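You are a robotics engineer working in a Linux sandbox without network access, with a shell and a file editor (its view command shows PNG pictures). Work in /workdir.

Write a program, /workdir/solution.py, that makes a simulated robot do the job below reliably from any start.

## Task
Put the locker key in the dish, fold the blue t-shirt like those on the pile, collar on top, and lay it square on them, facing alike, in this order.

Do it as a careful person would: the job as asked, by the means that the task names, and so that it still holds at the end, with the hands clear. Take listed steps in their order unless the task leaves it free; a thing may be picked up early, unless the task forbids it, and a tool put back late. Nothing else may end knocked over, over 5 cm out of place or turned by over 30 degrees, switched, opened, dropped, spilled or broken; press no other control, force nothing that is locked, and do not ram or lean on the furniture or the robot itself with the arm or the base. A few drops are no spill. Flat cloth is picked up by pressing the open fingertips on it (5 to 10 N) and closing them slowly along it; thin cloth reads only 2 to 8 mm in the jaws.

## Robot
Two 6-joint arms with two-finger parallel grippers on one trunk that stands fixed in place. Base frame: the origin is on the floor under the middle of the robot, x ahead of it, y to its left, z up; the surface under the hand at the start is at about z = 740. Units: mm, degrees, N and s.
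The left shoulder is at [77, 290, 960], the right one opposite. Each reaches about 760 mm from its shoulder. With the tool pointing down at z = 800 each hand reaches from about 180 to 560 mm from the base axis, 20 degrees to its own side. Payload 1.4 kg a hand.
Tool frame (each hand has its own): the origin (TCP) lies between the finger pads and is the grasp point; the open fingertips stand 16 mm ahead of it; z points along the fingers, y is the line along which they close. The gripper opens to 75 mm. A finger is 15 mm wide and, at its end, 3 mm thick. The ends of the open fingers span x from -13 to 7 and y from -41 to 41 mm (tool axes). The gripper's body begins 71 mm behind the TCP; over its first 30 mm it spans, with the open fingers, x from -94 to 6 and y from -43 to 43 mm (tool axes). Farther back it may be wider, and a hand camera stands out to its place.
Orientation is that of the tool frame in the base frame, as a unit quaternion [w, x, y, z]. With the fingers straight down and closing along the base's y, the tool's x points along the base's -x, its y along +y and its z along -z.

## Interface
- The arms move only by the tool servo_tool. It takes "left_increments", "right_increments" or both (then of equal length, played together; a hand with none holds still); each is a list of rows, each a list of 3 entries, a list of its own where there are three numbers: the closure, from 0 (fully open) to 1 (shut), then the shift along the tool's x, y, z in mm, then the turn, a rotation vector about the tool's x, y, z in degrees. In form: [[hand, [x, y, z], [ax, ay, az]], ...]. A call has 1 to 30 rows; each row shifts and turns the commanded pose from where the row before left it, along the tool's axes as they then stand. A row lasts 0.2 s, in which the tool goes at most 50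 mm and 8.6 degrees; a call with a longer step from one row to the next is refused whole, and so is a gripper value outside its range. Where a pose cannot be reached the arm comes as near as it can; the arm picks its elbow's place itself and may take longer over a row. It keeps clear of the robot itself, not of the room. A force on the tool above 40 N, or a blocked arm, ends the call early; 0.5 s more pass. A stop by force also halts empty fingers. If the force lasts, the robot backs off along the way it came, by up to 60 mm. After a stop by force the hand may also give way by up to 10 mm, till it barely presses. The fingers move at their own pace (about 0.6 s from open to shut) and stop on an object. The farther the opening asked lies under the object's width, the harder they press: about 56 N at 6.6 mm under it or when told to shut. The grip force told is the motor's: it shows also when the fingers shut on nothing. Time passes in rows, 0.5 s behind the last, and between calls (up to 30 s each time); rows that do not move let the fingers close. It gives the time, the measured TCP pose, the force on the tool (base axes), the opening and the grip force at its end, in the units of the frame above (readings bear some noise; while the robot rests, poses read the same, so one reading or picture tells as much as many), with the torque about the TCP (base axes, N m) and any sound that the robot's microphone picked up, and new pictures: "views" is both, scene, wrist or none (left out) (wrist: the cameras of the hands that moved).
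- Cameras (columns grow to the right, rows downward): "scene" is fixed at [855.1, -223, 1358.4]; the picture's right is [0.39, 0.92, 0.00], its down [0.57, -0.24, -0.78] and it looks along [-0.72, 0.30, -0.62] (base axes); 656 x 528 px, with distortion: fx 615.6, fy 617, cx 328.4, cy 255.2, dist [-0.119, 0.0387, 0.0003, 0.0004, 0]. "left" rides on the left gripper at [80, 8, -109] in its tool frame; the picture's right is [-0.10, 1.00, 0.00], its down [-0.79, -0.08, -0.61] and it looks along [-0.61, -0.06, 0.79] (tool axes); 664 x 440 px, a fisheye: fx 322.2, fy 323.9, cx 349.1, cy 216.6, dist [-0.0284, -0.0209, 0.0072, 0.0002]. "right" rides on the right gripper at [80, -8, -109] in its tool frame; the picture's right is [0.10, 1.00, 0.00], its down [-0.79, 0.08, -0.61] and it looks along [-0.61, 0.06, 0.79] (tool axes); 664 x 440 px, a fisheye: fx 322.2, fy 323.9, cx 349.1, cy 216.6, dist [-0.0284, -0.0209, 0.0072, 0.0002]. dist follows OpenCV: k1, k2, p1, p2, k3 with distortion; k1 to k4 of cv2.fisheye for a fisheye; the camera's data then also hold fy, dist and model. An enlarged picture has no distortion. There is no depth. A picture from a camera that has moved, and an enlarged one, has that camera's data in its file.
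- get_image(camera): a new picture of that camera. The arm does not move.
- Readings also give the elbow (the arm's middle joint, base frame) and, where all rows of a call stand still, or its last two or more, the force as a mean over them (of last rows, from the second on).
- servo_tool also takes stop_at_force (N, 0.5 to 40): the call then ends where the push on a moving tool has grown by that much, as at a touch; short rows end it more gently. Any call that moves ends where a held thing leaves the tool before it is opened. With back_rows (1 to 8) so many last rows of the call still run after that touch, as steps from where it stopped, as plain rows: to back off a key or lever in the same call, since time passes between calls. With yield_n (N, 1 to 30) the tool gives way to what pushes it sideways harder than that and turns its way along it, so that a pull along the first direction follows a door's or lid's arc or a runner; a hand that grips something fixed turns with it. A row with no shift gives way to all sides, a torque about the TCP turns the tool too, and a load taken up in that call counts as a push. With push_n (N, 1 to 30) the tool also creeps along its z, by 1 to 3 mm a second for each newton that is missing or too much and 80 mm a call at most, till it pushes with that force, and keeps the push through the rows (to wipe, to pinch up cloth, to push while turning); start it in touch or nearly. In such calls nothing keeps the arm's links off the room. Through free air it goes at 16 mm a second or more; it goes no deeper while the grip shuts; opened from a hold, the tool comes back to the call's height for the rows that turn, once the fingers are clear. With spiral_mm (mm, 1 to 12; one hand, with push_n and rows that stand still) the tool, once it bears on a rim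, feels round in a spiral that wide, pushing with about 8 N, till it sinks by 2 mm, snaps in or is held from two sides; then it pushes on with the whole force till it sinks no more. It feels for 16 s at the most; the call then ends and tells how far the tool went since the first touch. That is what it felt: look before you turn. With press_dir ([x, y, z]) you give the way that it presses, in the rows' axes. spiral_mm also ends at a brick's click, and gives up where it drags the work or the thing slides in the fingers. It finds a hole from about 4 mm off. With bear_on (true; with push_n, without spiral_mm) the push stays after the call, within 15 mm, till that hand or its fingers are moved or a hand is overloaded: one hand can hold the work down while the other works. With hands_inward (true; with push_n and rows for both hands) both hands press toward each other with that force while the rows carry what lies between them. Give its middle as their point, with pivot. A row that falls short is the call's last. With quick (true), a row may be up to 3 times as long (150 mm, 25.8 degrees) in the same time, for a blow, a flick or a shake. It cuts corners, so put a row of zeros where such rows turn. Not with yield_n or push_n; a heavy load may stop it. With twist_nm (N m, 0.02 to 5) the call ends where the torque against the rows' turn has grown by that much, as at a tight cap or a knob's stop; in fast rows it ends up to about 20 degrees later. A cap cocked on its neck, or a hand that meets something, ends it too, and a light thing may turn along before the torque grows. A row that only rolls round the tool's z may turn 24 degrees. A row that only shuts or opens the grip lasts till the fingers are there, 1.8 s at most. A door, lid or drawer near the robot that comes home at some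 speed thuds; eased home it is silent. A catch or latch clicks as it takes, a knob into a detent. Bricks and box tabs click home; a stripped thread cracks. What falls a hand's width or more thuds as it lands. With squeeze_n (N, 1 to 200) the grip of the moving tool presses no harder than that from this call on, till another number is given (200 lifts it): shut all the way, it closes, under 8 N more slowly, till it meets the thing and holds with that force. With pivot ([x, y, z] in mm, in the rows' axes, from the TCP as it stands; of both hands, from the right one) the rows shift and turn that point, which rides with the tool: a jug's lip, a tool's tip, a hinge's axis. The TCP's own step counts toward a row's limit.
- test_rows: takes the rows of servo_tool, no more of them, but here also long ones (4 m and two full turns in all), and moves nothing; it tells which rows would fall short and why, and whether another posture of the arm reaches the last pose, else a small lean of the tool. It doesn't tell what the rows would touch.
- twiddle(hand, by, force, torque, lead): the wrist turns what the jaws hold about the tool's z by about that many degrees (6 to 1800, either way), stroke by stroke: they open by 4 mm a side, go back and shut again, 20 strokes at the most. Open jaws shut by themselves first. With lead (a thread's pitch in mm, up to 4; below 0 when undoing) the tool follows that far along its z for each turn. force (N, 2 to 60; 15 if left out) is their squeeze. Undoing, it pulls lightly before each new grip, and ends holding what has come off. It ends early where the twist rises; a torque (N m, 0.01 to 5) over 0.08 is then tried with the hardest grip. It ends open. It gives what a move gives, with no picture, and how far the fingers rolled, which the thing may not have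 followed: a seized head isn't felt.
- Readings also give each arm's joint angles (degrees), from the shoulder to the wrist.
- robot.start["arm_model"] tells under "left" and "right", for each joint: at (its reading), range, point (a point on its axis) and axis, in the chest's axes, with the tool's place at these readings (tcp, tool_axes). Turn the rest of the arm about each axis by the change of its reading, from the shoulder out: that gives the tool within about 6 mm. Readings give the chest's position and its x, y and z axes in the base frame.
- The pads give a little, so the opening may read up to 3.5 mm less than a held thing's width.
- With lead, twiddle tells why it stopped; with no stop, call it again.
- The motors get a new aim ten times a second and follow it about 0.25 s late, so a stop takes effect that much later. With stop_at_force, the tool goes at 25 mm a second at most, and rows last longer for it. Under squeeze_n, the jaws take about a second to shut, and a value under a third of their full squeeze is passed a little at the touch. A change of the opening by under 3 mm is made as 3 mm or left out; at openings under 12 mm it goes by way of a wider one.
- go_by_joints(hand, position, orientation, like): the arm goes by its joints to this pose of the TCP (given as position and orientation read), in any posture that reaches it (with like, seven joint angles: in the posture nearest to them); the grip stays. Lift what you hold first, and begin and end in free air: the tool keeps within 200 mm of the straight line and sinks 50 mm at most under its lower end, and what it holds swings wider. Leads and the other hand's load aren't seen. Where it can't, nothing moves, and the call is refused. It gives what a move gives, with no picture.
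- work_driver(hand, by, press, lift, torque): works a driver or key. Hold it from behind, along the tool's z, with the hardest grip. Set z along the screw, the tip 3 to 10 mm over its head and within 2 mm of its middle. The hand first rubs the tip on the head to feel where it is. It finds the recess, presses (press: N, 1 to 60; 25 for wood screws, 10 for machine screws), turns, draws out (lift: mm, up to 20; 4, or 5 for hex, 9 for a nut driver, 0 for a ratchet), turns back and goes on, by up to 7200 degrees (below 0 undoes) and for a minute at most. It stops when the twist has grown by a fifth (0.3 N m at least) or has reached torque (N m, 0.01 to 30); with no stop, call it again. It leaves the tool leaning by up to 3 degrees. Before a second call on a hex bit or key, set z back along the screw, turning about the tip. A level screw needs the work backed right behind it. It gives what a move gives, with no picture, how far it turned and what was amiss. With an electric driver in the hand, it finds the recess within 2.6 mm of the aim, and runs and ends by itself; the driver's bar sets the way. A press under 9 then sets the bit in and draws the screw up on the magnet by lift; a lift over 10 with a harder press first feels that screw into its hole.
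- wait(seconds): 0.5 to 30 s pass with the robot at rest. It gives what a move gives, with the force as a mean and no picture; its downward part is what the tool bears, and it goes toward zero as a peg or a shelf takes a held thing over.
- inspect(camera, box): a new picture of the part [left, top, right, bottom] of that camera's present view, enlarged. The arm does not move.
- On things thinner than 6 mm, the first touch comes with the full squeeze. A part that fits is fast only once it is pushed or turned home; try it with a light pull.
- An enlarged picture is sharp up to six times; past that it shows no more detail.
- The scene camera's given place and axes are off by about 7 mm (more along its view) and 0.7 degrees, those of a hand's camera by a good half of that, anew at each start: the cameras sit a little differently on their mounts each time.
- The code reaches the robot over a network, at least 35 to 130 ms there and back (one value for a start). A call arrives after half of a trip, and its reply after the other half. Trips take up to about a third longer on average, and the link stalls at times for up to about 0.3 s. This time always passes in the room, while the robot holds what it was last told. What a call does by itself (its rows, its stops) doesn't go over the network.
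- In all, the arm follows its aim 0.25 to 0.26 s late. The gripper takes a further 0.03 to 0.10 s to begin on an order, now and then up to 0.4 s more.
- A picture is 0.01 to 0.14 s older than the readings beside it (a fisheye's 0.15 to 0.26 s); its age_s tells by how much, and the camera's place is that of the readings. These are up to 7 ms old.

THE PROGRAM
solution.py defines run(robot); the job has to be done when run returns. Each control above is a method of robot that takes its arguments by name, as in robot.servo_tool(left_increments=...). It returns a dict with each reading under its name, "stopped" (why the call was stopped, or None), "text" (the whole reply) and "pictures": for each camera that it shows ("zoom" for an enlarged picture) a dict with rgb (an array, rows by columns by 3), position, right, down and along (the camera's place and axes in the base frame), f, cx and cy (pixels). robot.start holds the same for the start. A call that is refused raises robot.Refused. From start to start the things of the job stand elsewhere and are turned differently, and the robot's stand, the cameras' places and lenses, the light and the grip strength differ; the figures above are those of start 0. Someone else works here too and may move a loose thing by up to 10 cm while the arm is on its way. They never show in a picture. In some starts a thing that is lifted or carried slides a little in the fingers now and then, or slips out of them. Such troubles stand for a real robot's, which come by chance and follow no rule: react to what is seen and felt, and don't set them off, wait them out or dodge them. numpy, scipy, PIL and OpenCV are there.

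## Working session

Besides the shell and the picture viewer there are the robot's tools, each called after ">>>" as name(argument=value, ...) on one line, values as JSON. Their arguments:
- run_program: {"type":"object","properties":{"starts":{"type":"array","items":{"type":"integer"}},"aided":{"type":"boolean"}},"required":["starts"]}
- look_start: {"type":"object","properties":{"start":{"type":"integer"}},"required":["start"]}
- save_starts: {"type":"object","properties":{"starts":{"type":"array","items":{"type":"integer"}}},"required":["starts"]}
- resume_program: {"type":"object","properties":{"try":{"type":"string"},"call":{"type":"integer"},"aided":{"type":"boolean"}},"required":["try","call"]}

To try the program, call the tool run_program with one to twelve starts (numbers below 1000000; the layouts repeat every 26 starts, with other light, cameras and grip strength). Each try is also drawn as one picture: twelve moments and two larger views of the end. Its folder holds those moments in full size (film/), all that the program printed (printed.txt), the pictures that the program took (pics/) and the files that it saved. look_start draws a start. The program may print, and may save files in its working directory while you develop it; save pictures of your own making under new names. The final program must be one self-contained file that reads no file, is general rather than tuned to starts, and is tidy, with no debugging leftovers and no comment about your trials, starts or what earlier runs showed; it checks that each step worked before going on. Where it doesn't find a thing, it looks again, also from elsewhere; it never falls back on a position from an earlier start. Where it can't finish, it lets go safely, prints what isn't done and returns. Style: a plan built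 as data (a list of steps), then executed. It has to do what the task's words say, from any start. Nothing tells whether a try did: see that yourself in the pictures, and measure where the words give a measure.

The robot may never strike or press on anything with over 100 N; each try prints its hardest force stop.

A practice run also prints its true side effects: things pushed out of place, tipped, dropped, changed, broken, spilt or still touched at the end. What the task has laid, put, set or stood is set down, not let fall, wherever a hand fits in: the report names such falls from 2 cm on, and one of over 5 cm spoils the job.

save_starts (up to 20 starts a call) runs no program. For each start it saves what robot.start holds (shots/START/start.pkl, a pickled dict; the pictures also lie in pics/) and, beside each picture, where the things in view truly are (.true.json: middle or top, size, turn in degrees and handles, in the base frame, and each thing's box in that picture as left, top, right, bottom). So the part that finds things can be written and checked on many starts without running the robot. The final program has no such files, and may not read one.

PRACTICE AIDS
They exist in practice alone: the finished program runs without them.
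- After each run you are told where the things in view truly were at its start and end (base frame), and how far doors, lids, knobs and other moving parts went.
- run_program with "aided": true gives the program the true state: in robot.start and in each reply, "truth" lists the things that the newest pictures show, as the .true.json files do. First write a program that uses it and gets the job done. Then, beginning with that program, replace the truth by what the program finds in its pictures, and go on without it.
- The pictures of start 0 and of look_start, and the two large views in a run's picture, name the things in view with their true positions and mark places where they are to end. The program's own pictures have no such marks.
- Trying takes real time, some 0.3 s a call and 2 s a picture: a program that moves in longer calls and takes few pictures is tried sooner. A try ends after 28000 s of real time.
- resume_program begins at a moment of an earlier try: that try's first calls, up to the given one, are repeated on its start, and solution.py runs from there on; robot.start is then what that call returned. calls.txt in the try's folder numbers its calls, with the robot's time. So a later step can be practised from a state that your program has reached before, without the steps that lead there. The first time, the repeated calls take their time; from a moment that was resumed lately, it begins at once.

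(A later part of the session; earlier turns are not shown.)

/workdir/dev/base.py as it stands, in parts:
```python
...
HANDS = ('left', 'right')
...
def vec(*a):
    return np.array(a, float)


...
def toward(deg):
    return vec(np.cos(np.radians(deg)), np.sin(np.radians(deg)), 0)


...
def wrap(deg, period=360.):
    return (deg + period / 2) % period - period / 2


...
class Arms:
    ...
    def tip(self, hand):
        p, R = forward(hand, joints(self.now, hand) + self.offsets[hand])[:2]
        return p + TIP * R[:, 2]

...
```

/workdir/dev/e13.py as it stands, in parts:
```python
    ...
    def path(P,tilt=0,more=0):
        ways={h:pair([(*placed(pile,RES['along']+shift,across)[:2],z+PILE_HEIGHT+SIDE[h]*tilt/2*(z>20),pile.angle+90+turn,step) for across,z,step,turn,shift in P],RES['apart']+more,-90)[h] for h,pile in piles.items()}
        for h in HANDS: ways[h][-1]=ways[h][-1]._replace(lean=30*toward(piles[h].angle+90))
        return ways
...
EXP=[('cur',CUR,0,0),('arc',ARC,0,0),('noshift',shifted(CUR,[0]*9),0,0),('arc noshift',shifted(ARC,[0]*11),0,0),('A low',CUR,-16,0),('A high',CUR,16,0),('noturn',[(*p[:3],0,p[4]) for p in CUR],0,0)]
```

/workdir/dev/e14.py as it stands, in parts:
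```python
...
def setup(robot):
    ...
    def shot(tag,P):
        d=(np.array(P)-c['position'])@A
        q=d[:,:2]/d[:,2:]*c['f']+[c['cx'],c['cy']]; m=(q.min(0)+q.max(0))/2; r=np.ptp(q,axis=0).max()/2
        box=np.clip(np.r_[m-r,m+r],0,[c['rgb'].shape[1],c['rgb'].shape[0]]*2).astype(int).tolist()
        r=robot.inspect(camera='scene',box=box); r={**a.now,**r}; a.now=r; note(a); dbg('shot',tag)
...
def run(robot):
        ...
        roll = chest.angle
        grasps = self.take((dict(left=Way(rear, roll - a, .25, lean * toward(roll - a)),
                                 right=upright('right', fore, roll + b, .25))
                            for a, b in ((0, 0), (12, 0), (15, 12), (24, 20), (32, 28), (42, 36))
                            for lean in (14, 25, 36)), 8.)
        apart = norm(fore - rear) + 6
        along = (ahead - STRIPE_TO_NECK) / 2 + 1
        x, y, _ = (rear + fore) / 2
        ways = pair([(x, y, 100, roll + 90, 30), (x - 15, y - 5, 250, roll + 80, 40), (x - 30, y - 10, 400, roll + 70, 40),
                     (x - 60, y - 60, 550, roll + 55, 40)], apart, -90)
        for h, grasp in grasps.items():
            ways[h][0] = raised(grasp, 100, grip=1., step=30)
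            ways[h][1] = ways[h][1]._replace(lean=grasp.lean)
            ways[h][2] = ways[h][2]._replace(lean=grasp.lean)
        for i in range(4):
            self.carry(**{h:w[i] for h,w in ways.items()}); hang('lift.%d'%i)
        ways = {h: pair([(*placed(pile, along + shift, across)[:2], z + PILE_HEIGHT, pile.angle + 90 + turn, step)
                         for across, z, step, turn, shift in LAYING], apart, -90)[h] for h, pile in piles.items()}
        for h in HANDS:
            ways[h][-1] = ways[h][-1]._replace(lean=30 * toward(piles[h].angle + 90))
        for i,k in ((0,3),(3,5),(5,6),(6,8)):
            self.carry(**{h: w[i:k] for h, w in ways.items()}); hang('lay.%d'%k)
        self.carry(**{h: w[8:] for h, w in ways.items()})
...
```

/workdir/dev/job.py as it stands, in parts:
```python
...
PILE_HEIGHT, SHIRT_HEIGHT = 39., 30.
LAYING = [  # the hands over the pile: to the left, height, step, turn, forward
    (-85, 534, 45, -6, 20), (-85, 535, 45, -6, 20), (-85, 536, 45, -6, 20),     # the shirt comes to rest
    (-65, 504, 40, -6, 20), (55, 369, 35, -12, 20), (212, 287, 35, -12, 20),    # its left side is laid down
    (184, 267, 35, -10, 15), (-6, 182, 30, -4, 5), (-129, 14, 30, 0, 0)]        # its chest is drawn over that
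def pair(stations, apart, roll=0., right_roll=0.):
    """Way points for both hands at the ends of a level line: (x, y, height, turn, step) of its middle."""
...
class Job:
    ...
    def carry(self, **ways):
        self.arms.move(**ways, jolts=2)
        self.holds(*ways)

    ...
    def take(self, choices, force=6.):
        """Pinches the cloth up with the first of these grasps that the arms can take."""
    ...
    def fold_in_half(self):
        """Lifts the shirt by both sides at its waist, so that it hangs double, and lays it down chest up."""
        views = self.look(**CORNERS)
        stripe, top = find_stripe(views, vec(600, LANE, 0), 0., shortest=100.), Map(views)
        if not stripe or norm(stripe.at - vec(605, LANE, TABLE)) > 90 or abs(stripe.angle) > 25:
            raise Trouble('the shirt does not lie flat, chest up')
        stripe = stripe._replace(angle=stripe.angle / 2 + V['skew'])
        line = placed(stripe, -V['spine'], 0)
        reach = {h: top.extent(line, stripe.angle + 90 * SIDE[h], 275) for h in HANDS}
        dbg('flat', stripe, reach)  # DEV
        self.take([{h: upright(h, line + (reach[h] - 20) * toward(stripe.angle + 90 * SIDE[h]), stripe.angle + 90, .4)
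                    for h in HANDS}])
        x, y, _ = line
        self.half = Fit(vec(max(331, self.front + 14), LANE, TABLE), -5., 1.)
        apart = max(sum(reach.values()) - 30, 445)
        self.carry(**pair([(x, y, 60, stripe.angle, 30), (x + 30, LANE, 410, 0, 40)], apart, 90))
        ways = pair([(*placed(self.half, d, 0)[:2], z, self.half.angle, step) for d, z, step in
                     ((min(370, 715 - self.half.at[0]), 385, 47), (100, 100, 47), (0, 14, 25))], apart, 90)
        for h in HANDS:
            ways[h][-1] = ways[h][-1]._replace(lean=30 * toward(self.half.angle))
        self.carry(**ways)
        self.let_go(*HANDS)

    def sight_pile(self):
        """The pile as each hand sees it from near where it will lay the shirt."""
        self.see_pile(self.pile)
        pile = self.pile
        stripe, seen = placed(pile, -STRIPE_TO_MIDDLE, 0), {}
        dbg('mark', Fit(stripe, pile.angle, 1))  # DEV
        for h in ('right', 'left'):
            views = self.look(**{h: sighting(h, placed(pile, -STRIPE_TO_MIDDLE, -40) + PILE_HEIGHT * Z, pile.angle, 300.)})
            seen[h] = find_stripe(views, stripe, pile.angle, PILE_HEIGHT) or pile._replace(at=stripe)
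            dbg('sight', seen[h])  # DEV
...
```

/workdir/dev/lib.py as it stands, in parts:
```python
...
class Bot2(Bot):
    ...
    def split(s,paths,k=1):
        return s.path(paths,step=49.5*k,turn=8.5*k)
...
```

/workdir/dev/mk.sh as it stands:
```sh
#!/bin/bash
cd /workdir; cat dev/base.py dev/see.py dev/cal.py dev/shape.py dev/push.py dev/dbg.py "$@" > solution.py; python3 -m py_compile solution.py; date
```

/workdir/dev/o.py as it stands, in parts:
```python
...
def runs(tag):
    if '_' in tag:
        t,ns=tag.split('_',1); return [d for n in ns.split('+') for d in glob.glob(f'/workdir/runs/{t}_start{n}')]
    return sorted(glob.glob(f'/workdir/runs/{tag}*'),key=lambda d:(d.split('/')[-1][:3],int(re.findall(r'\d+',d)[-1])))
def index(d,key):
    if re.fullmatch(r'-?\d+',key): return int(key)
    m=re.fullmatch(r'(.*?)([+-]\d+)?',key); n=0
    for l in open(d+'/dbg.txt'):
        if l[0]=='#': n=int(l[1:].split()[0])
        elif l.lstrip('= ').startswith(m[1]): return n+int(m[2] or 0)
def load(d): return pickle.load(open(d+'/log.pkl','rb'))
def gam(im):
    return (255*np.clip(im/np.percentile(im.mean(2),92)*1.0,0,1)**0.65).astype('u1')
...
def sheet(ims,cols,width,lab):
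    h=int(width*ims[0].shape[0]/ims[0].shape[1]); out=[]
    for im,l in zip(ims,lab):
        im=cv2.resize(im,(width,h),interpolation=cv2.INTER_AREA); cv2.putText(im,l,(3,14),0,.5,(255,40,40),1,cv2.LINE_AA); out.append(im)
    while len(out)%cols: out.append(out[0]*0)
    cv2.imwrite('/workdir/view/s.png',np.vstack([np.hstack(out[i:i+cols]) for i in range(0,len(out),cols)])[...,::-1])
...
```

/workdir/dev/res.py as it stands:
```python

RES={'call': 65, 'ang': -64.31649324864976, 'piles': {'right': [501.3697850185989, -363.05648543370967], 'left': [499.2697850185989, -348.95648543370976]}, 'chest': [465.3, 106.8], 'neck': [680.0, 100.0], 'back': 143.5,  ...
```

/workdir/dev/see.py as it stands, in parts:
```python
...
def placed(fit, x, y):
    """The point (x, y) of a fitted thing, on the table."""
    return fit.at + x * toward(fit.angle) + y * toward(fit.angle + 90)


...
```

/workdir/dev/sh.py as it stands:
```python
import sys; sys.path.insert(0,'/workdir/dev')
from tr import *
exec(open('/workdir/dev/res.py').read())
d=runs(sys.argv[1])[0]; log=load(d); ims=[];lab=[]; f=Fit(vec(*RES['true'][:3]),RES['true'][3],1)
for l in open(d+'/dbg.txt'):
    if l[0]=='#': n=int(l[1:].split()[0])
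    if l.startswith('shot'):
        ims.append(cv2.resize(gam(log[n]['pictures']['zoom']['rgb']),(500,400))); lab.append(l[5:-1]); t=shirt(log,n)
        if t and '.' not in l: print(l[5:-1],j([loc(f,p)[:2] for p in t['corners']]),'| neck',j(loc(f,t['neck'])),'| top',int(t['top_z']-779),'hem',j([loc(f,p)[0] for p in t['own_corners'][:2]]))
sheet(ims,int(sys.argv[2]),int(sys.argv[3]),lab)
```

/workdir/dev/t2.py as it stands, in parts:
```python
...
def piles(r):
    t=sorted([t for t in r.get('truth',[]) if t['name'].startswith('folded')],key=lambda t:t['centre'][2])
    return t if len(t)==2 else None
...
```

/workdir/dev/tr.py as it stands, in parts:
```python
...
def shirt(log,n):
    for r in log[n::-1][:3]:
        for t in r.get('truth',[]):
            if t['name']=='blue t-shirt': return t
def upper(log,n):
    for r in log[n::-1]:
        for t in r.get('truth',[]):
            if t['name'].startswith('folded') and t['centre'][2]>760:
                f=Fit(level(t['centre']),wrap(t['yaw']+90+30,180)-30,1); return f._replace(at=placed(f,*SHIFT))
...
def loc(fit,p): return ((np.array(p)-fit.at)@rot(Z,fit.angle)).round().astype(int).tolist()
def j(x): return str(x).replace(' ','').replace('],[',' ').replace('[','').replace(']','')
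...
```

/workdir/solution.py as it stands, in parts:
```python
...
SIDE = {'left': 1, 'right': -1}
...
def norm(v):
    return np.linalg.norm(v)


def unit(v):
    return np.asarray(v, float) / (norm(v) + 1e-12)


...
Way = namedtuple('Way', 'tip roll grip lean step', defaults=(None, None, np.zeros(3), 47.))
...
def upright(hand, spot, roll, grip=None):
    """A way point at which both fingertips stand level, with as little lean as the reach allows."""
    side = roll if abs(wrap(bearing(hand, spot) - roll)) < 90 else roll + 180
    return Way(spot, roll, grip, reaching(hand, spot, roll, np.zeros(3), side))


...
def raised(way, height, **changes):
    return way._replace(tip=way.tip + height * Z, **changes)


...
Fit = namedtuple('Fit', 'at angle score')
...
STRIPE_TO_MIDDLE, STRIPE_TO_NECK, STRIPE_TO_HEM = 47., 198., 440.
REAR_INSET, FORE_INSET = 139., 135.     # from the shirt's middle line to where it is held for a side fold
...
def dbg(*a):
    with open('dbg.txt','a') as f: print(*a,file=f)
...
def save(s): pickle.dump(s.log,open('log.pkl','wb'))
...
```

View /workdir/view/s.png

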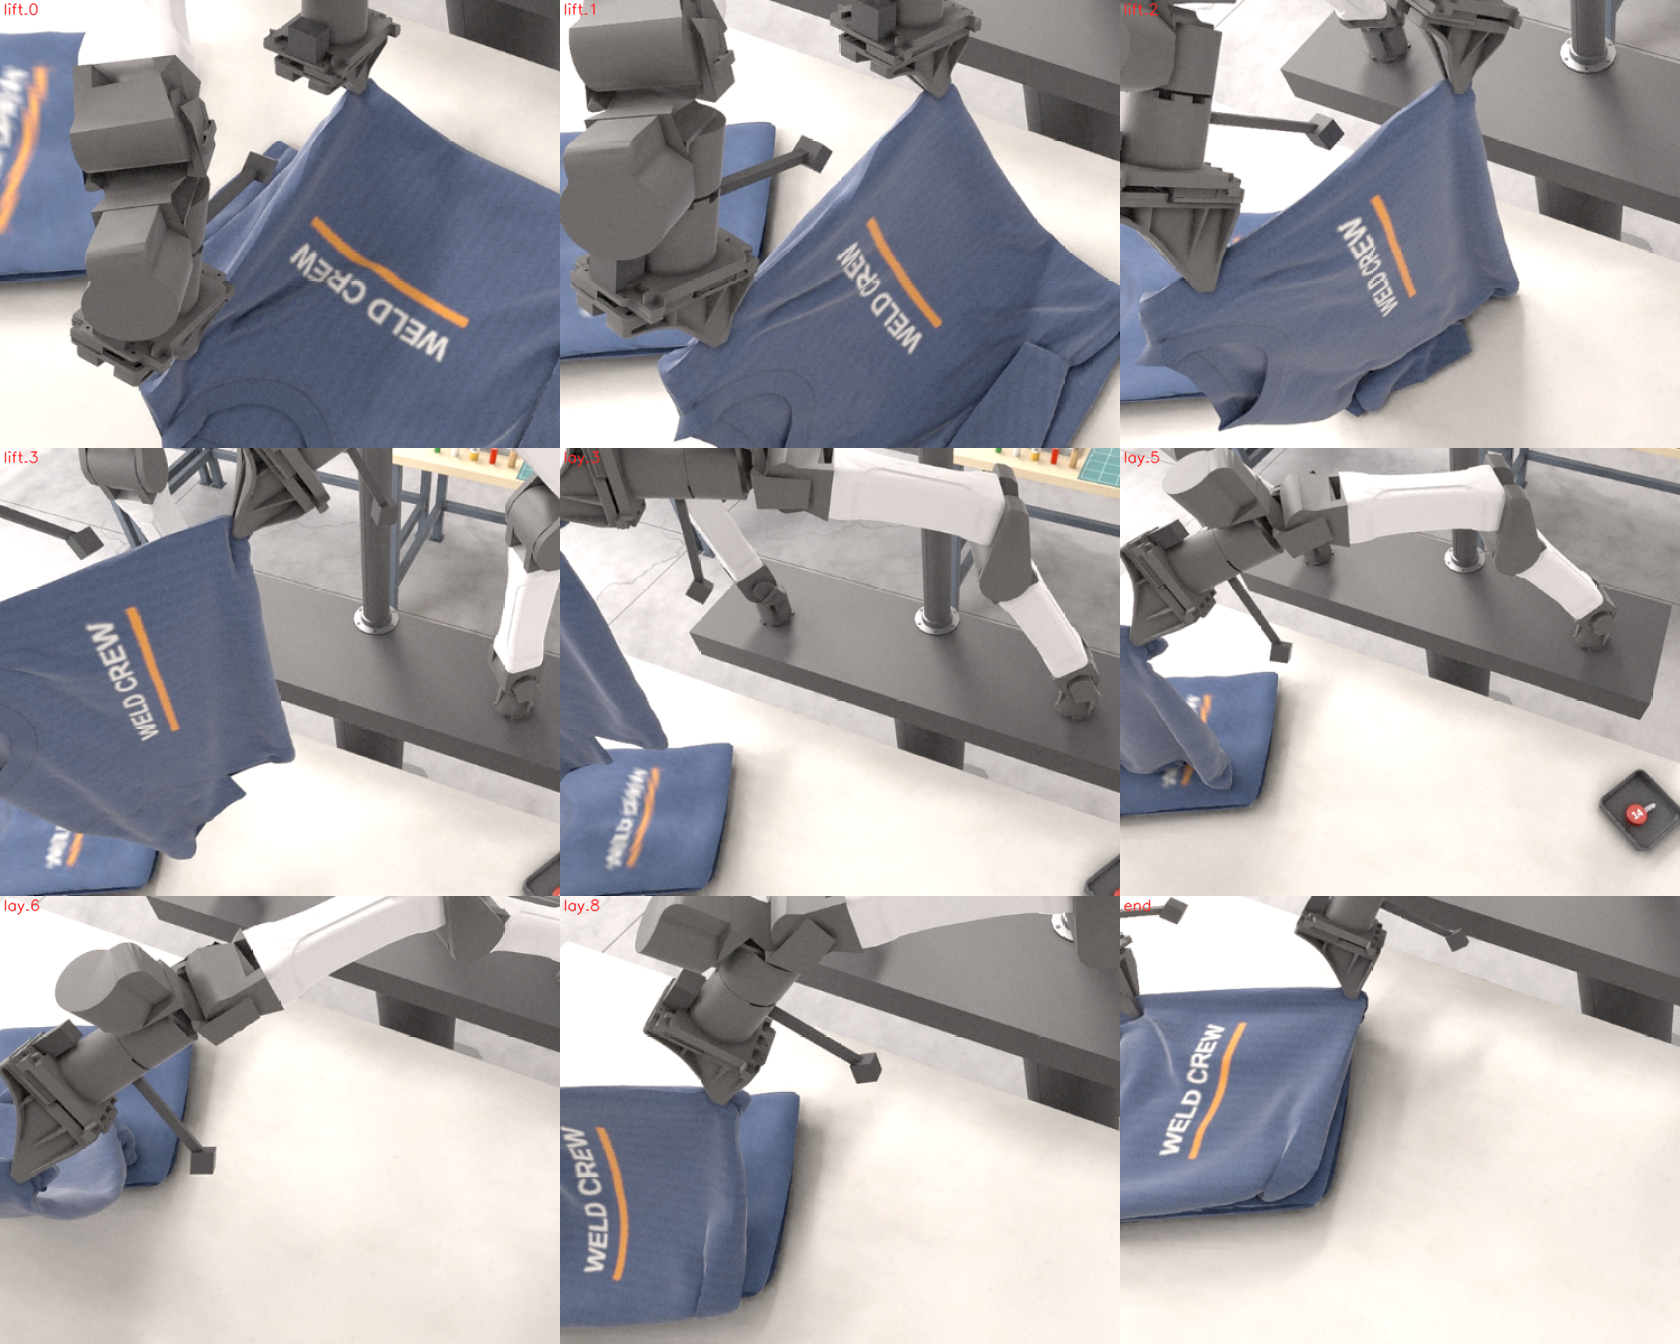

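```bash
cd /workdir && python3 - <<'E'
s=open('dev/e14.py').read()
a=s.index("        for i in range(4):"); b=s.index("    finally")
s=s[:a]+'''        self.carry(**ways)
        shot('lift',[a.tip('left')+d for d in (vec(60,60,40),vec(-60,-60,40),vec(-60,60,-420),vec(90,-90,-420))])
        P=[LAYING[0],LAYING[1],LAYING[2],LAYING[3],(0,430,35,-9,20),LAYING[4],(133,328,35,-12,20),LAYING[5],LAYING[6],(90,225,30,-7,10),LAYING[7],LAYING[8]]
        ways = {h: pair([(*placed(pile, along + shift, across)[:2], z + PILE_HEIGHT, pile.angle + 90 + turn, step)
                         for across, z, step, turn, shift in P], apart, -90)[h] for h, pile in piles.items()}
        for h in HANDS:
            ways[h][-1] = ways[h][-1]._replace(lean=30 * toward(piles[h].angle + 90))
        for i,k in ((0,3),(3,5),(5,6),(6,7),(7,8),(8,10),(10,11)):
            self.carry(**{h: w[i:k] for h, w in ways.items()}); shot('lay.%d'%k,[placed(piles['left'],x,y)+z*Z for x in (-200,-20) for y in (-60,170) for z in (30,200)])
        self.carry(**{h: w[11:] for h, w in ways.items()})
        shot('end',[placed(piles['left'],x,y)+z*Z for x in (-210,190) for y in (-170,170) for z in (0,70)])
'''+s[b:]
s=s.replace("(x - 15, y - 5, 250, roll + 80, 40), ","").replace("            ways[h][2] = ways[h][2]._replace(lean=grasp.lean)\n","")
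s=s.replace("        box=np.clip(np.r_[m-r,m+r]","        m=np.clip(m,r,np.array(c['rgb'].shape[1::-1])-r)\n        box=np.clip(np.r_[m-r,m+r]")
open('dev/e14.py','w').write(s)
E
sed -i 's/(500,400)/(480,480)/' dev/sh.py; dev/mk.sh dev/job.py dev/res.py dev/e14.py
```

```text
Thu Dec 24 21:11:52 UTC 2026
```

>>> resume_program(try="027_start873", call=65, aided=true)

```text
start 873: the program ran to its end; ended at 247 s after 23 calls; force stops 0; side effects: crew pile was pushed out of place; crew tee is still touched; picture: runs/030_start873/film.png
truly, at the start (base frame, mm): locker key middle [269.0, -183.0, 748.0], turned 41.0 degrees; dish top [319.0, 377.0, 744.0], turned -122.0 degrees; blue t-shirt middle [417.0, 16.0, 755.0], its own corners (two of the hem, then the upper outer ends) [[598.0, 304.0, 742.0], [237.0, 276.0, 742.0], [322.0, 12.0, 741.0], [511.0, 31.0, 741.0]], the middle of its top edge [403.0, -71.0, 772.0], 39% lying open; dish middle [319.0, 377.0, 752.0], turned -122.0 degrees
truly, at the end (base frame, mm): locker key middle [315.0, 477.0, 752.0], turned 138.0 degrees; dish top [312.0, 474.0, 744.0], turned -122.0 degrees; blue t-shirt middle [498.0, -343.0, 795.0], its own corners (two of the hem, then the upper outer ends) [[551.0, -451.0, 785.0], [463.0, -485.0, 785.0], [496.0, -359.0, 780.0], [531.0, -411.0, 780.0]], the middle of its top edge [552.0, -477.0, 781.0], 28% lying open; folded blue t-shirt middle [503.0, -375.0, 749.0], turned -151.0 degrees; folded blue t-shirt middle [513.0, -361.0, 769.0], turned -154.0 degrees
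```

```bash
cd /workdir; python3 dev/sh.py 030 5 390
```

```text
lift -427,5 -384,-78 -108,151 -108,151 | neck -124,137,431 | top 529 hem -171,-176
end -169,123 -199,-133 132,-133 165,134 | neck 121,-16,41 | top 47 hem 98,90
```

View /workdir/view/s.png

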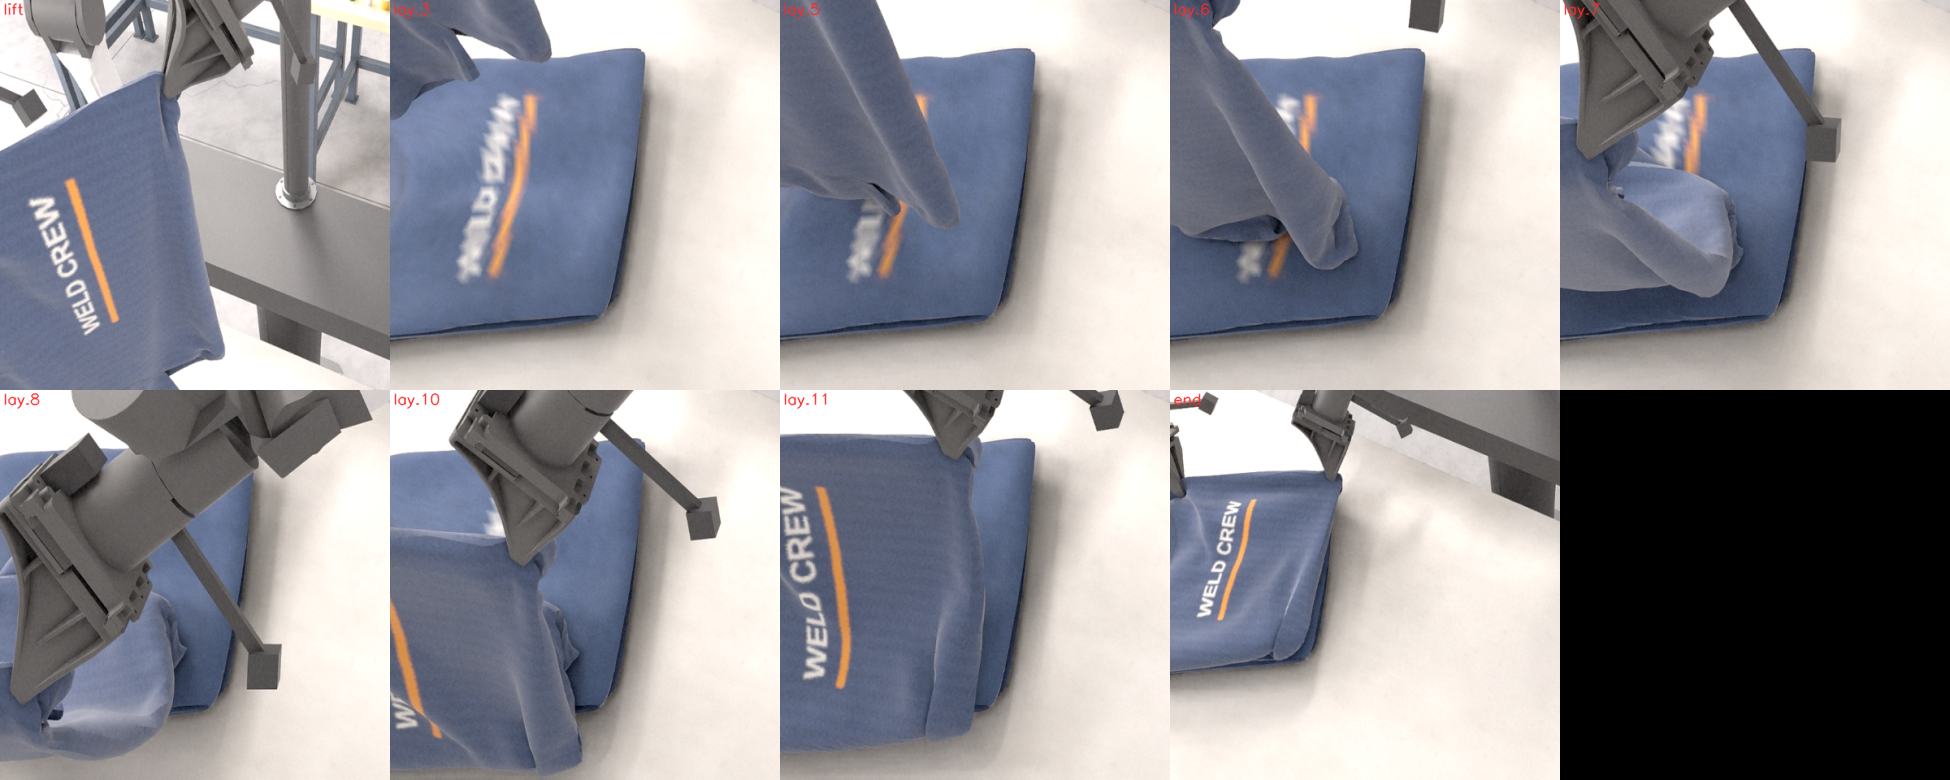

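```bash
cd /workdir && python3 dev/sh.py 028 6 320
```

```text
cur -165,126 -203,-133 136,-131 163,126 | neck 145,-23,41 | top 55 hem 98,86
arc -159,130 -182,-158 128,-141 167,113 | neck 132,-50,41 | top 53 hem 94,80
noshift -175,130 -201,-128 130,-141 154,138 | neck 147,-22,41 | top 53 hem 80,88
arc noshift -178,130 -174,-163 129,-142 150,129 | neck 126,-43,41 | top 48 hem 72,80
A low -155,132 -199,-130 131,-143 168,136 | neck 157,-31,41 | top 48 hem 110,90
A high -171,139 -199,-130 132,-128 166,132 | neck 154,-22,41 | top 47 hem 77,86
noturn -177,119 -196,-127 129,-137 168,130 | neck 158,-23,41 | top 47 hem 101,90
```

View /workdir/view/s.png

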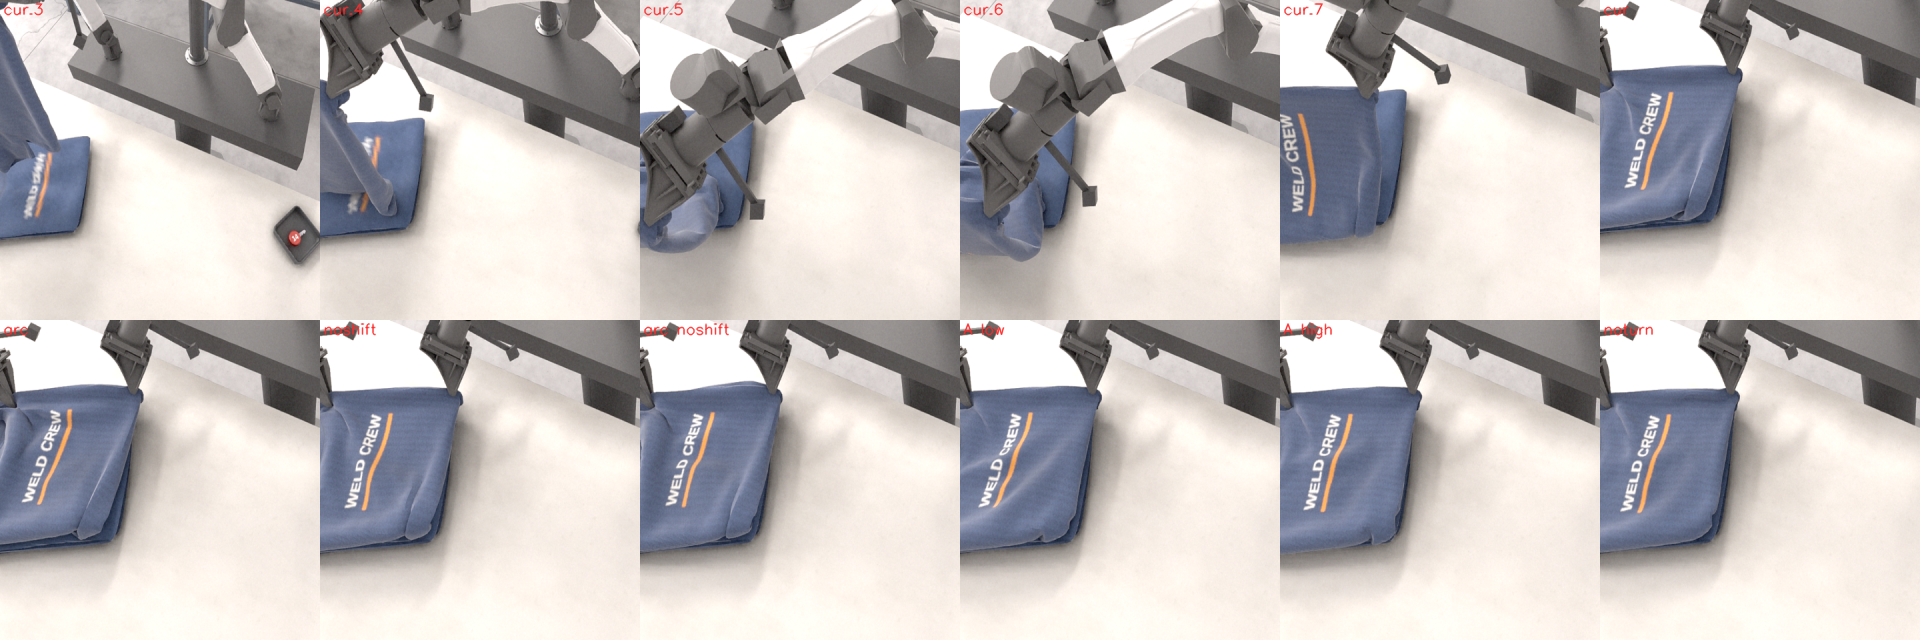

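```bash
cd /workdir && python3 - <<'E'
s=open('dev/e14.py').read()
a=s.index("    try:\n")
s=s[:a]+'''    E=dict(inset=18,leans=(14,25,36),more=6,tilt=0,saw=0,turn=1,shift=1); E.update(EXP)
    try:
        ahead = min(165, front - 22, STRIPE_TO_HEM - 2 * back - 28)
        rear, fore = placed(chest, E['inset'] - back, -REAR_INSET), placed(neck, ahead - STRIPE_TO_NECK, -FORE_INSET)
        roll = chest.angle
        grasps = self.take((dict(left=Way(rear, roll - a, .25, lean * toward(roll - a)),
                                 right=upright('right', fore, roll + b, .25))
                            for a, b in ((0, 0), (12, 0), (15, 12), (24, 20), (32, 28), (42, 36))
                            for lean in E['leans']), 8.)
        apart = norm(fore - rear) + E['more']
        along = (ahead - STRIPE_TO_NECK) / 2 + 1 + (E['inset']-18)/2
        x, y, _ = (rear + fore) / 2
        ways = pair([(x, y, 100, roll + 90, 30), (x - 30, y - 10, 400, roll + 70, 40),
                     (x - 60, y - 60, 550, roll + 55, 40)], apart, -90)
        for h, grasp in grasps.items():
            ways[h][0] = raised(grasp, 100, grip=1., step=30)
            ways[h][1] = ways[h][1]._replace(lean=grasp.lean)
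        self.carry(**ways)
        ways = {h: pair([(*placed(pile, along + shift*E['shift'], across)[:2], z + PILE_HEIGHT+SIDE[h]*E['tilt']/2*(z>20), pile.angle + 90 + turn*E['turn'], step)
                         for across, z, step, turn, shift in LAYING], apart, -90)[h] for h, pile in piles.items()}
        for h in HANDS:
            ways[h][-1] = ways[h][-1]._replace(lean=30 * toward(piles[h].angle + 90))
        if E['saw']:
            w=ways['left'][0]; e=unit(ways['right'][0].tip-w.tip); s=E['saw']
            low=w._replace(tip=w.tip-s*Z+e*(apart-np.sqrt(apart**2-s*s)))
            self.carry(left=[w,low,low,w],right=[ways['right'][0]]*4)
        self.carry(**{h: w[:3] for h, w in ways.items()})
        self.carry(**{h: w[3:] for h, w in ways.items()})
        shot(str(EXP).replace('.',','),[placed(piles['left'],x,y)+z*Z for x in (-210,190) for y in (-170,170) for z in (0,70)])
    finally: save(a)
'''
open('dev/e15.py','w').write(s)
E
cat > dev/x15.sh <<'E'
#!/bin/bash
cd /workdir; echo "EXP=dict($1)" > dev/exp.py; dev/mk.sh dev/job.py dev/res.py dev/exp.py dev/e15.py
E
chmod +x dev/x15.sh
cat > dev/sh.py <<'E'
import sys; sys.path.insert(0,'/workdir/dev')
from tr import *
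ims=[];lab=[]
for tag in sys.argv[1].split(','):
  for d in runs(tag):
    log=load(d); g={}; exec([l for l in open(d+'/solution.py') if l.startswith('RES=')][0],g); RES=g['RES']; f=Fit(vec(*RES['true'][:3]),RES['true'][3],1)
    for l in open(d+'/dbg.txt'):
        if l[0]=='#': n=int(l[1:].split()[0])
        if l.startswith('shot'):
            ims.append(cv2.resize(gam(log[n]['pictures']['zoom']['rgb']),(480,480))); lab.append(l[5:-1]); t=shirt(log,n)
            if t and '.' not in l: print(l[5:-1],j([loc(f,p)[:2] for p in t['corners']]),'| neck',j(loc(f,t['neck'])),'| top',int(t['top_z']-779),'hem',j([loc(f,p)[0] for p in t['own_corners'][:2]]))
sheet(ims,int(sys.argv[2]),int(sys.argv[3]),lab)
E
dev/x15.sh "more=20"
```

```text
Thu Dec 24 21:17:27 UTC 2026
```

>>> resume_program(try="027_start873", call=65)

```text
start 873: the program ran to its end; ended at 242 s after 10 calls; force stops 0; side effects: crew pile was pushed out of place; crew tee is still touched; picture: runs/031_start873/film.png
truly, at the start (base frame, mm): locker key middle [269.0, -183.0, 748.0], turned 41.0 degrees; dish top [319.0, 377.0, 744.0], turned -122.0 degrees; blue t-shirt middle [417.0, 16.0, 755.0], its own corners (two of the hem, then the upper outer ends) [[598.0, 304.0, 742.0], [237.0, 276.0, 742.0], [322.0, 12.0, 741.0], [511.0, 31.0, 741.0]], the middle of its top edge [403.0, -71.0, 772.0], 39% lying open; dish middle [319.0, 377.0, 752.0], turned -122.0 degrees
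truly, at the end (base frame, mm): locker key middle [315.0, 477.0, 752.0], turned 138.0 degrees; dish top [312.0, 474.0, 744.0], turned -122.0 degrees; blue t-shirt middle [497.0, -340.0, 793.0], its own corners (two of the hem, then the upper outer ends) [[554.0, -453.0, 784.0], [460.0, -487.0, 782.0], [533.0, -348.0, 798.0], [523.0, -434.0, 791.0]], the middle of its top edge [553.0, -504.0, 783.0], 29% lying open; folded blue t-shirt middle [503.0, -375.0, 749.0], turned -151.0 degrees; folded blue t-shirt middle [513.0, -361.0, 769.0], turned -154.0 degrees
```

```bash
cd /workdir && dev/x15.sh "saw=90"
```

```text
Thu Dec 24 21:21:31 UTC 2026
```

>>> resume_program(try="027_start873", call=65, aided=true)

```text
start 873: the program ran to its end; ended at 244 s after 11 calls; force stops 0; side effects: crew pile was pushed out of place; crew tee is still touched; picture: runs/032_start873/film.png
truly, at the start (base frame, mm): locker key middle [269.0, -183.0, 748.0], turned 41.0 degrees; dish top [319.0, 377.0, 744.0], turned -122.0 degrees; blue t-shirt middle [417.0, 16.0, 755.0], its own corners (two of the hem, then the upper outer ends) [[598.0, 304.0, 742.0], [237.0, 276.0, 742.0], [322.0, 12.0, 741.0], [511.0, 31.0, 741.0]], the middle of its top edge [403.0, -71.0, 772.0], 39% lying open; dish middle [319.0, 377.0, 752.0], turned -122.0 degrees
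truly, at the end (base frame, mm): locker key middle [315.0, 477.0, 752.0], turned 138.0 degrees; dish top [312.0, 474.0, 744.0], turned -122.0 degrees; blue t-shirt middle [499.0, -343.0, 794.0], its own corners (two of the hem, then the upper outer ends) [[549.0, -456.0, 783.0], [463.0, -492.0, 783.0], [536.0, -345.0, 795.0], [529.0, -409.0, 781.0]], the middle of its top edge [552.0, -509.0, 782.0], 28% lying open; folded blue t-shirt middle [503.0, -375.0, 749.0], turned -151.0 degrees; folded blue t-shirt middle [513.0, -361.0, 769.0], turned -154.0 degrees
```

```bash
cd /workdir && dev/x15.sh "tilt=-16,shift=0"
```

```text
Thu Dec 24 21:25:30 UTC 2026
```

>>> resume_program(try="027_start873", call=65, aided=true)

```text
start 873: the program ran to its end; ended at 240 s after 9 calls; force stops 0; side effects: crew pile was pushed out of place; crew tee is still touched; picture: runs/033_start873/film.png
truly, at the start (base frame, mm): locker key middle [269.0, -183.0, 748.0], turned 41.0 degrees; dish top [319.0, 377.0, 744.0], turned -122.0 degrees; blue t-shirt middle [417.0, 16.0, 755.0], its own corners (two of the hem, then the upper outer ends) [[598.0, 304.0, 742.0], [237.0, 276.0, 742.0], [322.0, 12.0, 741.0], [511.0, 31.0, 741.0]], the middle of its top edge [403.0, -71.0, 772.0], 39% lying open; dish middle [319.0, 377.0, 752.0], turned -122.0 degrees
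truly, at the end (base frame, mm): locker key middle [315.0, 477.0, 752.0], turned 138.0 degrees; dish top [312.0, 474.0, 744.0], turned -122.0 degrees; blue t-shirt middle [499.0, -340.0, 794.0], its own corners (two of the hem, then the upper outer ends) [[559.0, -447.0, 781.0], [465.0, -485.0, 783.0], [524.0, -338.0, 797.0], [537.0, -422.0, 780.0]], the middle of its top edge [559.0, -511.0, 781.0], 29% lying open; folded blue t-shirt middle [503.0, -375.0, 749.0], turned -151.0 degrees; folded blue t-shirt middle [513.0, -361.0, 769.0], turned -154.0 degrees
```

```bash
cd /workdir && dev/x15.sh "inset=8"
```

```text
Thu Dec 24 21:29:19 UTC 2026
```

>>> resume_program(try="027_start873", call=65, aided=true)

```text
start 873: the program ran to its end; ended at 242 s after 12 calls; force stops 0; side effects: crew pile was pushed out of place; crew tee is still touched; picture: runs/034_start873/film.png
truly, at the start (base frame, mm): locker key middle [269.0, -183.0, 748.0], turned 41.0 degrees; dish top [319.0, 377.0, 744.0], turned -122.0 degrees; blue t-shirt middle [417.0, 16.0, 755.0], its own corners (two of the hem, then the upper outer ends) [[598.0, 304.0, 742.0], [237.0, 276.0, 742.0], [322.0, 12.0, 741.0], [511.0, 31.0, 741.0]], the middle of its top edge [403.0, -71.0, 772.0], 39% lying open; dish middle [319.0, 377.0, 752.0], turned -122.0 degrees
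truly, at the end (base frame, mm): locker key middle [315.0, 477.0, 752.0], turned 138.0 degrees; dish top [312.0, 474.0, 744.0], turned -122.0 degrees; blue t-shirt middle [501.0, -345.0, 794.0], its own corners (two of the hem, then the upper outer ends) [[554.0, -455.0, 789.0], [464.0, -492.0, 783.0], [539.0, -350.0, 789.0], [526.0, -434.0, 780.0]], the middle of its top edge [556.0, -505.0, 781.0], 29% lying open; folded blue t-shirt middle [503.0, -375.0, 749.0], turned -151.0 degrees; folded blue t-shirt middle [513.0, -361.0, 769.0], turned -154.0 degrees
```

```bash
cd /workdir; python3 dev/sh.py 031,032,033,034 4 420
```

```text
{'saw': 90} -171,112 -200,-130 137,-129 171,122 | neck 150,-30,42 | top 49 hem 101,96
{'tilt': -16, 'shift': 0} -172,121 -203,-133 132,-136 157,138 | neck 155,-24,41 | top 51 hem 97,90
{'inset': 8} -176,120 -196,-133 142,-129 167,124 | neck 148,-24,41 | top 46 hem 102,96
```

View /workdir/view/s.png

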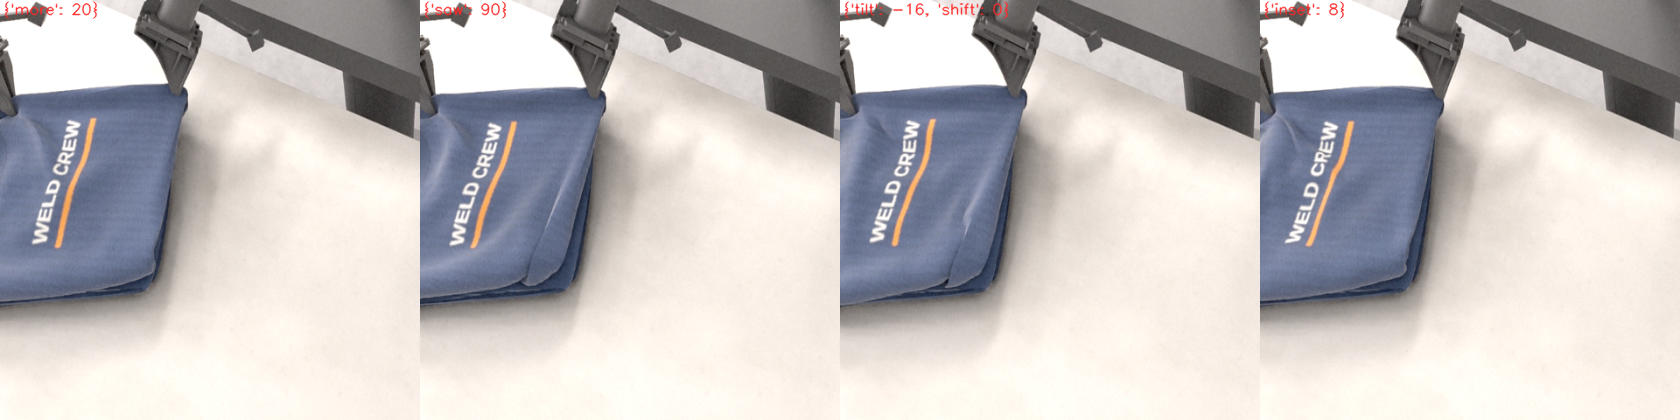

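```bash
cd /workdir && cat > dev/sz.py <<'E'
import sys; sys.path.insert(0,'/workdir/dev')
from tr import *
for d in runs(sys.argv[1]):
    log=load(d); n=index(d,'label'); t=shirt(log,n); f=upper(log,index(d,'mark'))
    if len(sys.argv)>2: print(t); print([q for q in log[index(d,'mark')]['truth'] if q['name'].startswith('folded')]); break
    print(d[-3:],t['size'],loc(f,t['centre']),round(wrap(t['yaw']-f.angle,90)))
E
python3 dev/sz.py 027 x; python3 dev/sz.py 027; sed -n '/== pile_back/,/== dish_back/p' runs/027_start734/dbg.txt | grep -v creep | cut -c1-250 | head -40
```

```text
{'name': 'blue t-shirt', 'centre': [491.0, -350.0, 792.0], 'corners': [[522.0, -141.0, 810.0], [304.0, -296.0, 804.0], [442.0, -567.0, 796.0], [694.0, -437.0, 799.0]], 'top_z': 829.0, 'own_corners': [[510.0, -427.0, 792.0], [438.0, -530.0, 794.0], [522.0, -397.0, 792.0], [494.0, -424.0, 780.0]], 'lies_open': 0.31, 'neck': [573.0, -521.0, 781.0]}
[]
== pile_back
#74 t=244.7 (3s) r | l [ 305  436 1260] e[ 2  2 -1] F[ 0 -1 -3] g75.1 | r [ 334  -92 1317] e[1 1 0] F[ 1 -1 -1] g74.7  
pile (array([ 494.2, -363.5,  740. ]), np.float64(-64.0206861046945)) Fit(at=array([ 464.6, -310.1,  740. ]), angle=np.float64(-63.749125293051975), score=np.float64(160.15208375263637))
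push [  38. -136.   70.   59.] 4.531504139305376 -133.54733312632135 [19.9  2.   0. ]
#75 t=249.3 (4s)  | l [ 305  436 1260] e[2 2 0] F[ 0 -1 -2] g75.1 | r [ 338 -458  787] e[3 1 4] F[0 0 2] g0.0  
#76 t=251.0 (1s)  | l [ 305  436 1260] e[2 2 0] F[ 0 -1 -2] g75.1 | r [ 332 -456  755] e[ 7 -1  7] F[0 0 6] g0.0  
floor 5.398548536188514
#77 t=251.8 (1s)  | l [ 305  436 1260] e[2 2 0] F[ 1 -1 -2] g75.1 | r [ 332 -455  777] e[-3  3 -7] F[ 0  1 -4] g0.0  
#78 t=253.0 (1s)  | l [ 305  436 1260] e[2 2 0] F[ 1 -2 -2] g75.1 | r [ 338 -462  767] e[0 0 1] F[0 1 1] g0.0  
#79 t=254.1 (1s)  | l [ 305  436 1260] e[2 2 0] F[ 0 -2 -1] g75.1 | r [ 355 -454  765] e[1 0 2] F[-2  1  1] g0.0  
#80 t=255.3 (9s)  | l [ 305  436 1260] e[2 2 0] F[ 0 -2 -2] g75.1 | r [ 371 -457  762] e[-3 -2  0] F[ 0 -1  1] g0.0  
#81 t=256.6 (20s)  | l [ 305  436 1260] e[2 2 0] F[-1 -1 -2] g75.1 | r [ 389 -462  762] e[-8 -5 -3] F[-1  0  0] g0.0  
#82 t=257.7 (21s)  | l [ 305  436 1260] e[2 2 0] F[ 0 -1 -2] g75.1 | r [ 411 -468  764] e[-8 -6 -2] F[-4  0  1] g0.0  
#83 t=258.9 (16s)  | l [ 305  436 1261] e[2 2 0] F[ 0  0 -2] g75.1 | r [ 431 -471  764] e[-8 -8 -2] F[-4  0  1] g0.0  
#84 t=260.1 (18s)  | l [ 305  436 1261] e[2 2 0] F[ 0 -1 -2] g75.1 | r [ 450 -472  764] e[-7 -8 -1] F[-4  1  2] g0.0  
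#85 t=261.2 (19s)  | l [ 305  436 1261] e[2 2 0] F[ 0 -1 -2] g75.1 | r [ 469 -473  764] e[-6 -8 -1] F[-4  2  1] g0.0  
pushed
#86 t=263.0 (7s)  | l [ 305  436 1261] e[2 2 0] F[ 1  0 -2] g75.1 | r [ 444 -484  939] e[ 0  2 -9] F[-1  2 -1] g0.0  
#87 t=267.0 (5s) r | l [ 305  436 1261] e[2 2 0] F[ 1  0 -1] g75.1 | r [ 333  -88 1317] e[0 2 0] F[ 0 -2 -2] g75.1  
pile (array([ 550.6, -348.2,  740. ]), np.float64(-44.836527598454566)) Fit(at=array([ 494.7, -292.9,  740. ]), angle=np.float64(-44.04497602439193), score=np.float64(142.319405083992))
at (array([ 540.7, -333.4,  740. ]), np.float64(-44.48825613262446)) (array([ 607. , -404.5,  740. ]), np.float64(5.842058726865105))
push [-176. -101.  -20.   77.] -1.1129688427287476 37.46910451688253 [  8.6 -18.1   0. ]
#88 t=272.8 (5s)  | l [ 305  436 1261] e[1 2 0] F[ 0 -1 -2] g75.1 | r [ 324 -238  784] e[2 2 3] F[-2  1  2] g0.0  
#89 t=274.5 (2s)  | l [ 305  436 1261] e[1 2 0] F[ 0  0 -2] g75.1 | r [ 320 -237  755] e[5 1 6] F[-1  0  6] g0.0  
floor 4.47014920098934
#90 t=275.3 (1s)  | l [ 305  436 1261] e[1 2 1] F[ 0  0 -1] g75.1 | r [ 316 -240  775] e[-6  0 -7] F[-1 -1 -1] g0.0  
#91 t=276.6 (1s)  | l [ 305  436 1261] e[1 2 1] F[ 1  0 -1] g75.1 | r [ 328 -236  766] e[1 4 1] F[-1  1  2] g0.0  
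#92 t=277.7 (1s)  | l [ 305  436 1261] e[1 2 1] F[ 1 -1 -2] g75.1 | r [ 328 -258  764] e[2 4 2] F[-1  1  2] g0.0  
#93 t=278.9 (1s)  | l [ 305  436 1261] e[1 2 1] F[ 1  0 -1] g75.1 | r [ 340 -275  765] e[-4  0  0] F[-2 -1  1] g0.0  
#94 t=280.1 (10s)  | l [ 305  436 1261] e[1 2 1] F[ 0  0 -1] g75.1 | r [ 335 -294  761] e[-2  3 -3] F[ 0  1 -1] g0.0  
#95 t=281.2 (14s)  | l [ 305  436 1261] e[1 2 1] F[0 0 0] g75.1 | r [ 335 -318  763] e[-6  3 -4] F[ 3  4 -1] g0.0  
#96 t=282.4 (19s)  | l [ 305  436 1261] e[1 2 1] F[ 0 -2 -1] g75.1 | r [ 339 -340  764] e[-9  1 -5] F[ 1  2 -2] g0.0  
#97 t=283.6 (17s)  | l [ 305  436 1261] e[1 2 1] F[ 0 -1 -1] g75.1 | r [ 344 -359  764] e[-10   2  -5] F[ 2  3 -2] g0.0  
#98 t=284.7 (15s)  | l [ 305  436 1261] e[1 2 1] F[ 0 -1 -1] g75.1 | r [ 351 -379  764] e[-11   3  -6] F[ 2  2 -2] g0.0  
#99 t=285.9 (15s)  | l [ 305  436 1261] e[1 2 1] F[ 0 -1 -1] g75.1 | r [ 360 -400  765] e[-14   3  -4] F[-3  1  2] g0.0  
#100 t=287.1 (17s)  | l [ 305  436 1261] e[1 2 1] F[ 0  0 -1] g75.1 | r [ 368 -419  764] e[-14   3  -4] F[-3  2  1] g0.0  
#101 t=288.4 (15s)  | l [ 305  436 1261] e[1 2 1] F[ 0  0 -1] g75.1 | r [ 379 -438  763] e[-10   2  -3] F[-3  2  1] g0.0  
#102 t=289.6 (15s)  | l [ 305  436 1261] e[1 2 1] F[ 0 -1 -2] g75.1 | r [ 388 -453  764] e[-7  3 -2] F[-4  2  1] g0.0  
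#103 t=290.7 (13s)  | l [ 305  436 1261] e[1 2 1] F[ 0 -1 -1] g75.1 | r [ 402 -473  764] e[-7  2 -2] F[-3  2  0] g0.0  
#104 t=291.9 (12s)  | l [ 305  436 1261] e[1 2 1] F[ 0  0 -2] g75.1 | r [ 416 -487  763] e[-8  2 -2] F[-5  4  2] g0.0  Traceback (most recent call last):
  File "/workdir/dev/sz.py", line 6, in <module>
    print(d[-3:],t['size'],loc(f,t['centre']),round(wrap(t['yaw']-f.angle,90)))
                 ~^^^^^^^^
KeyError: 'size'
```

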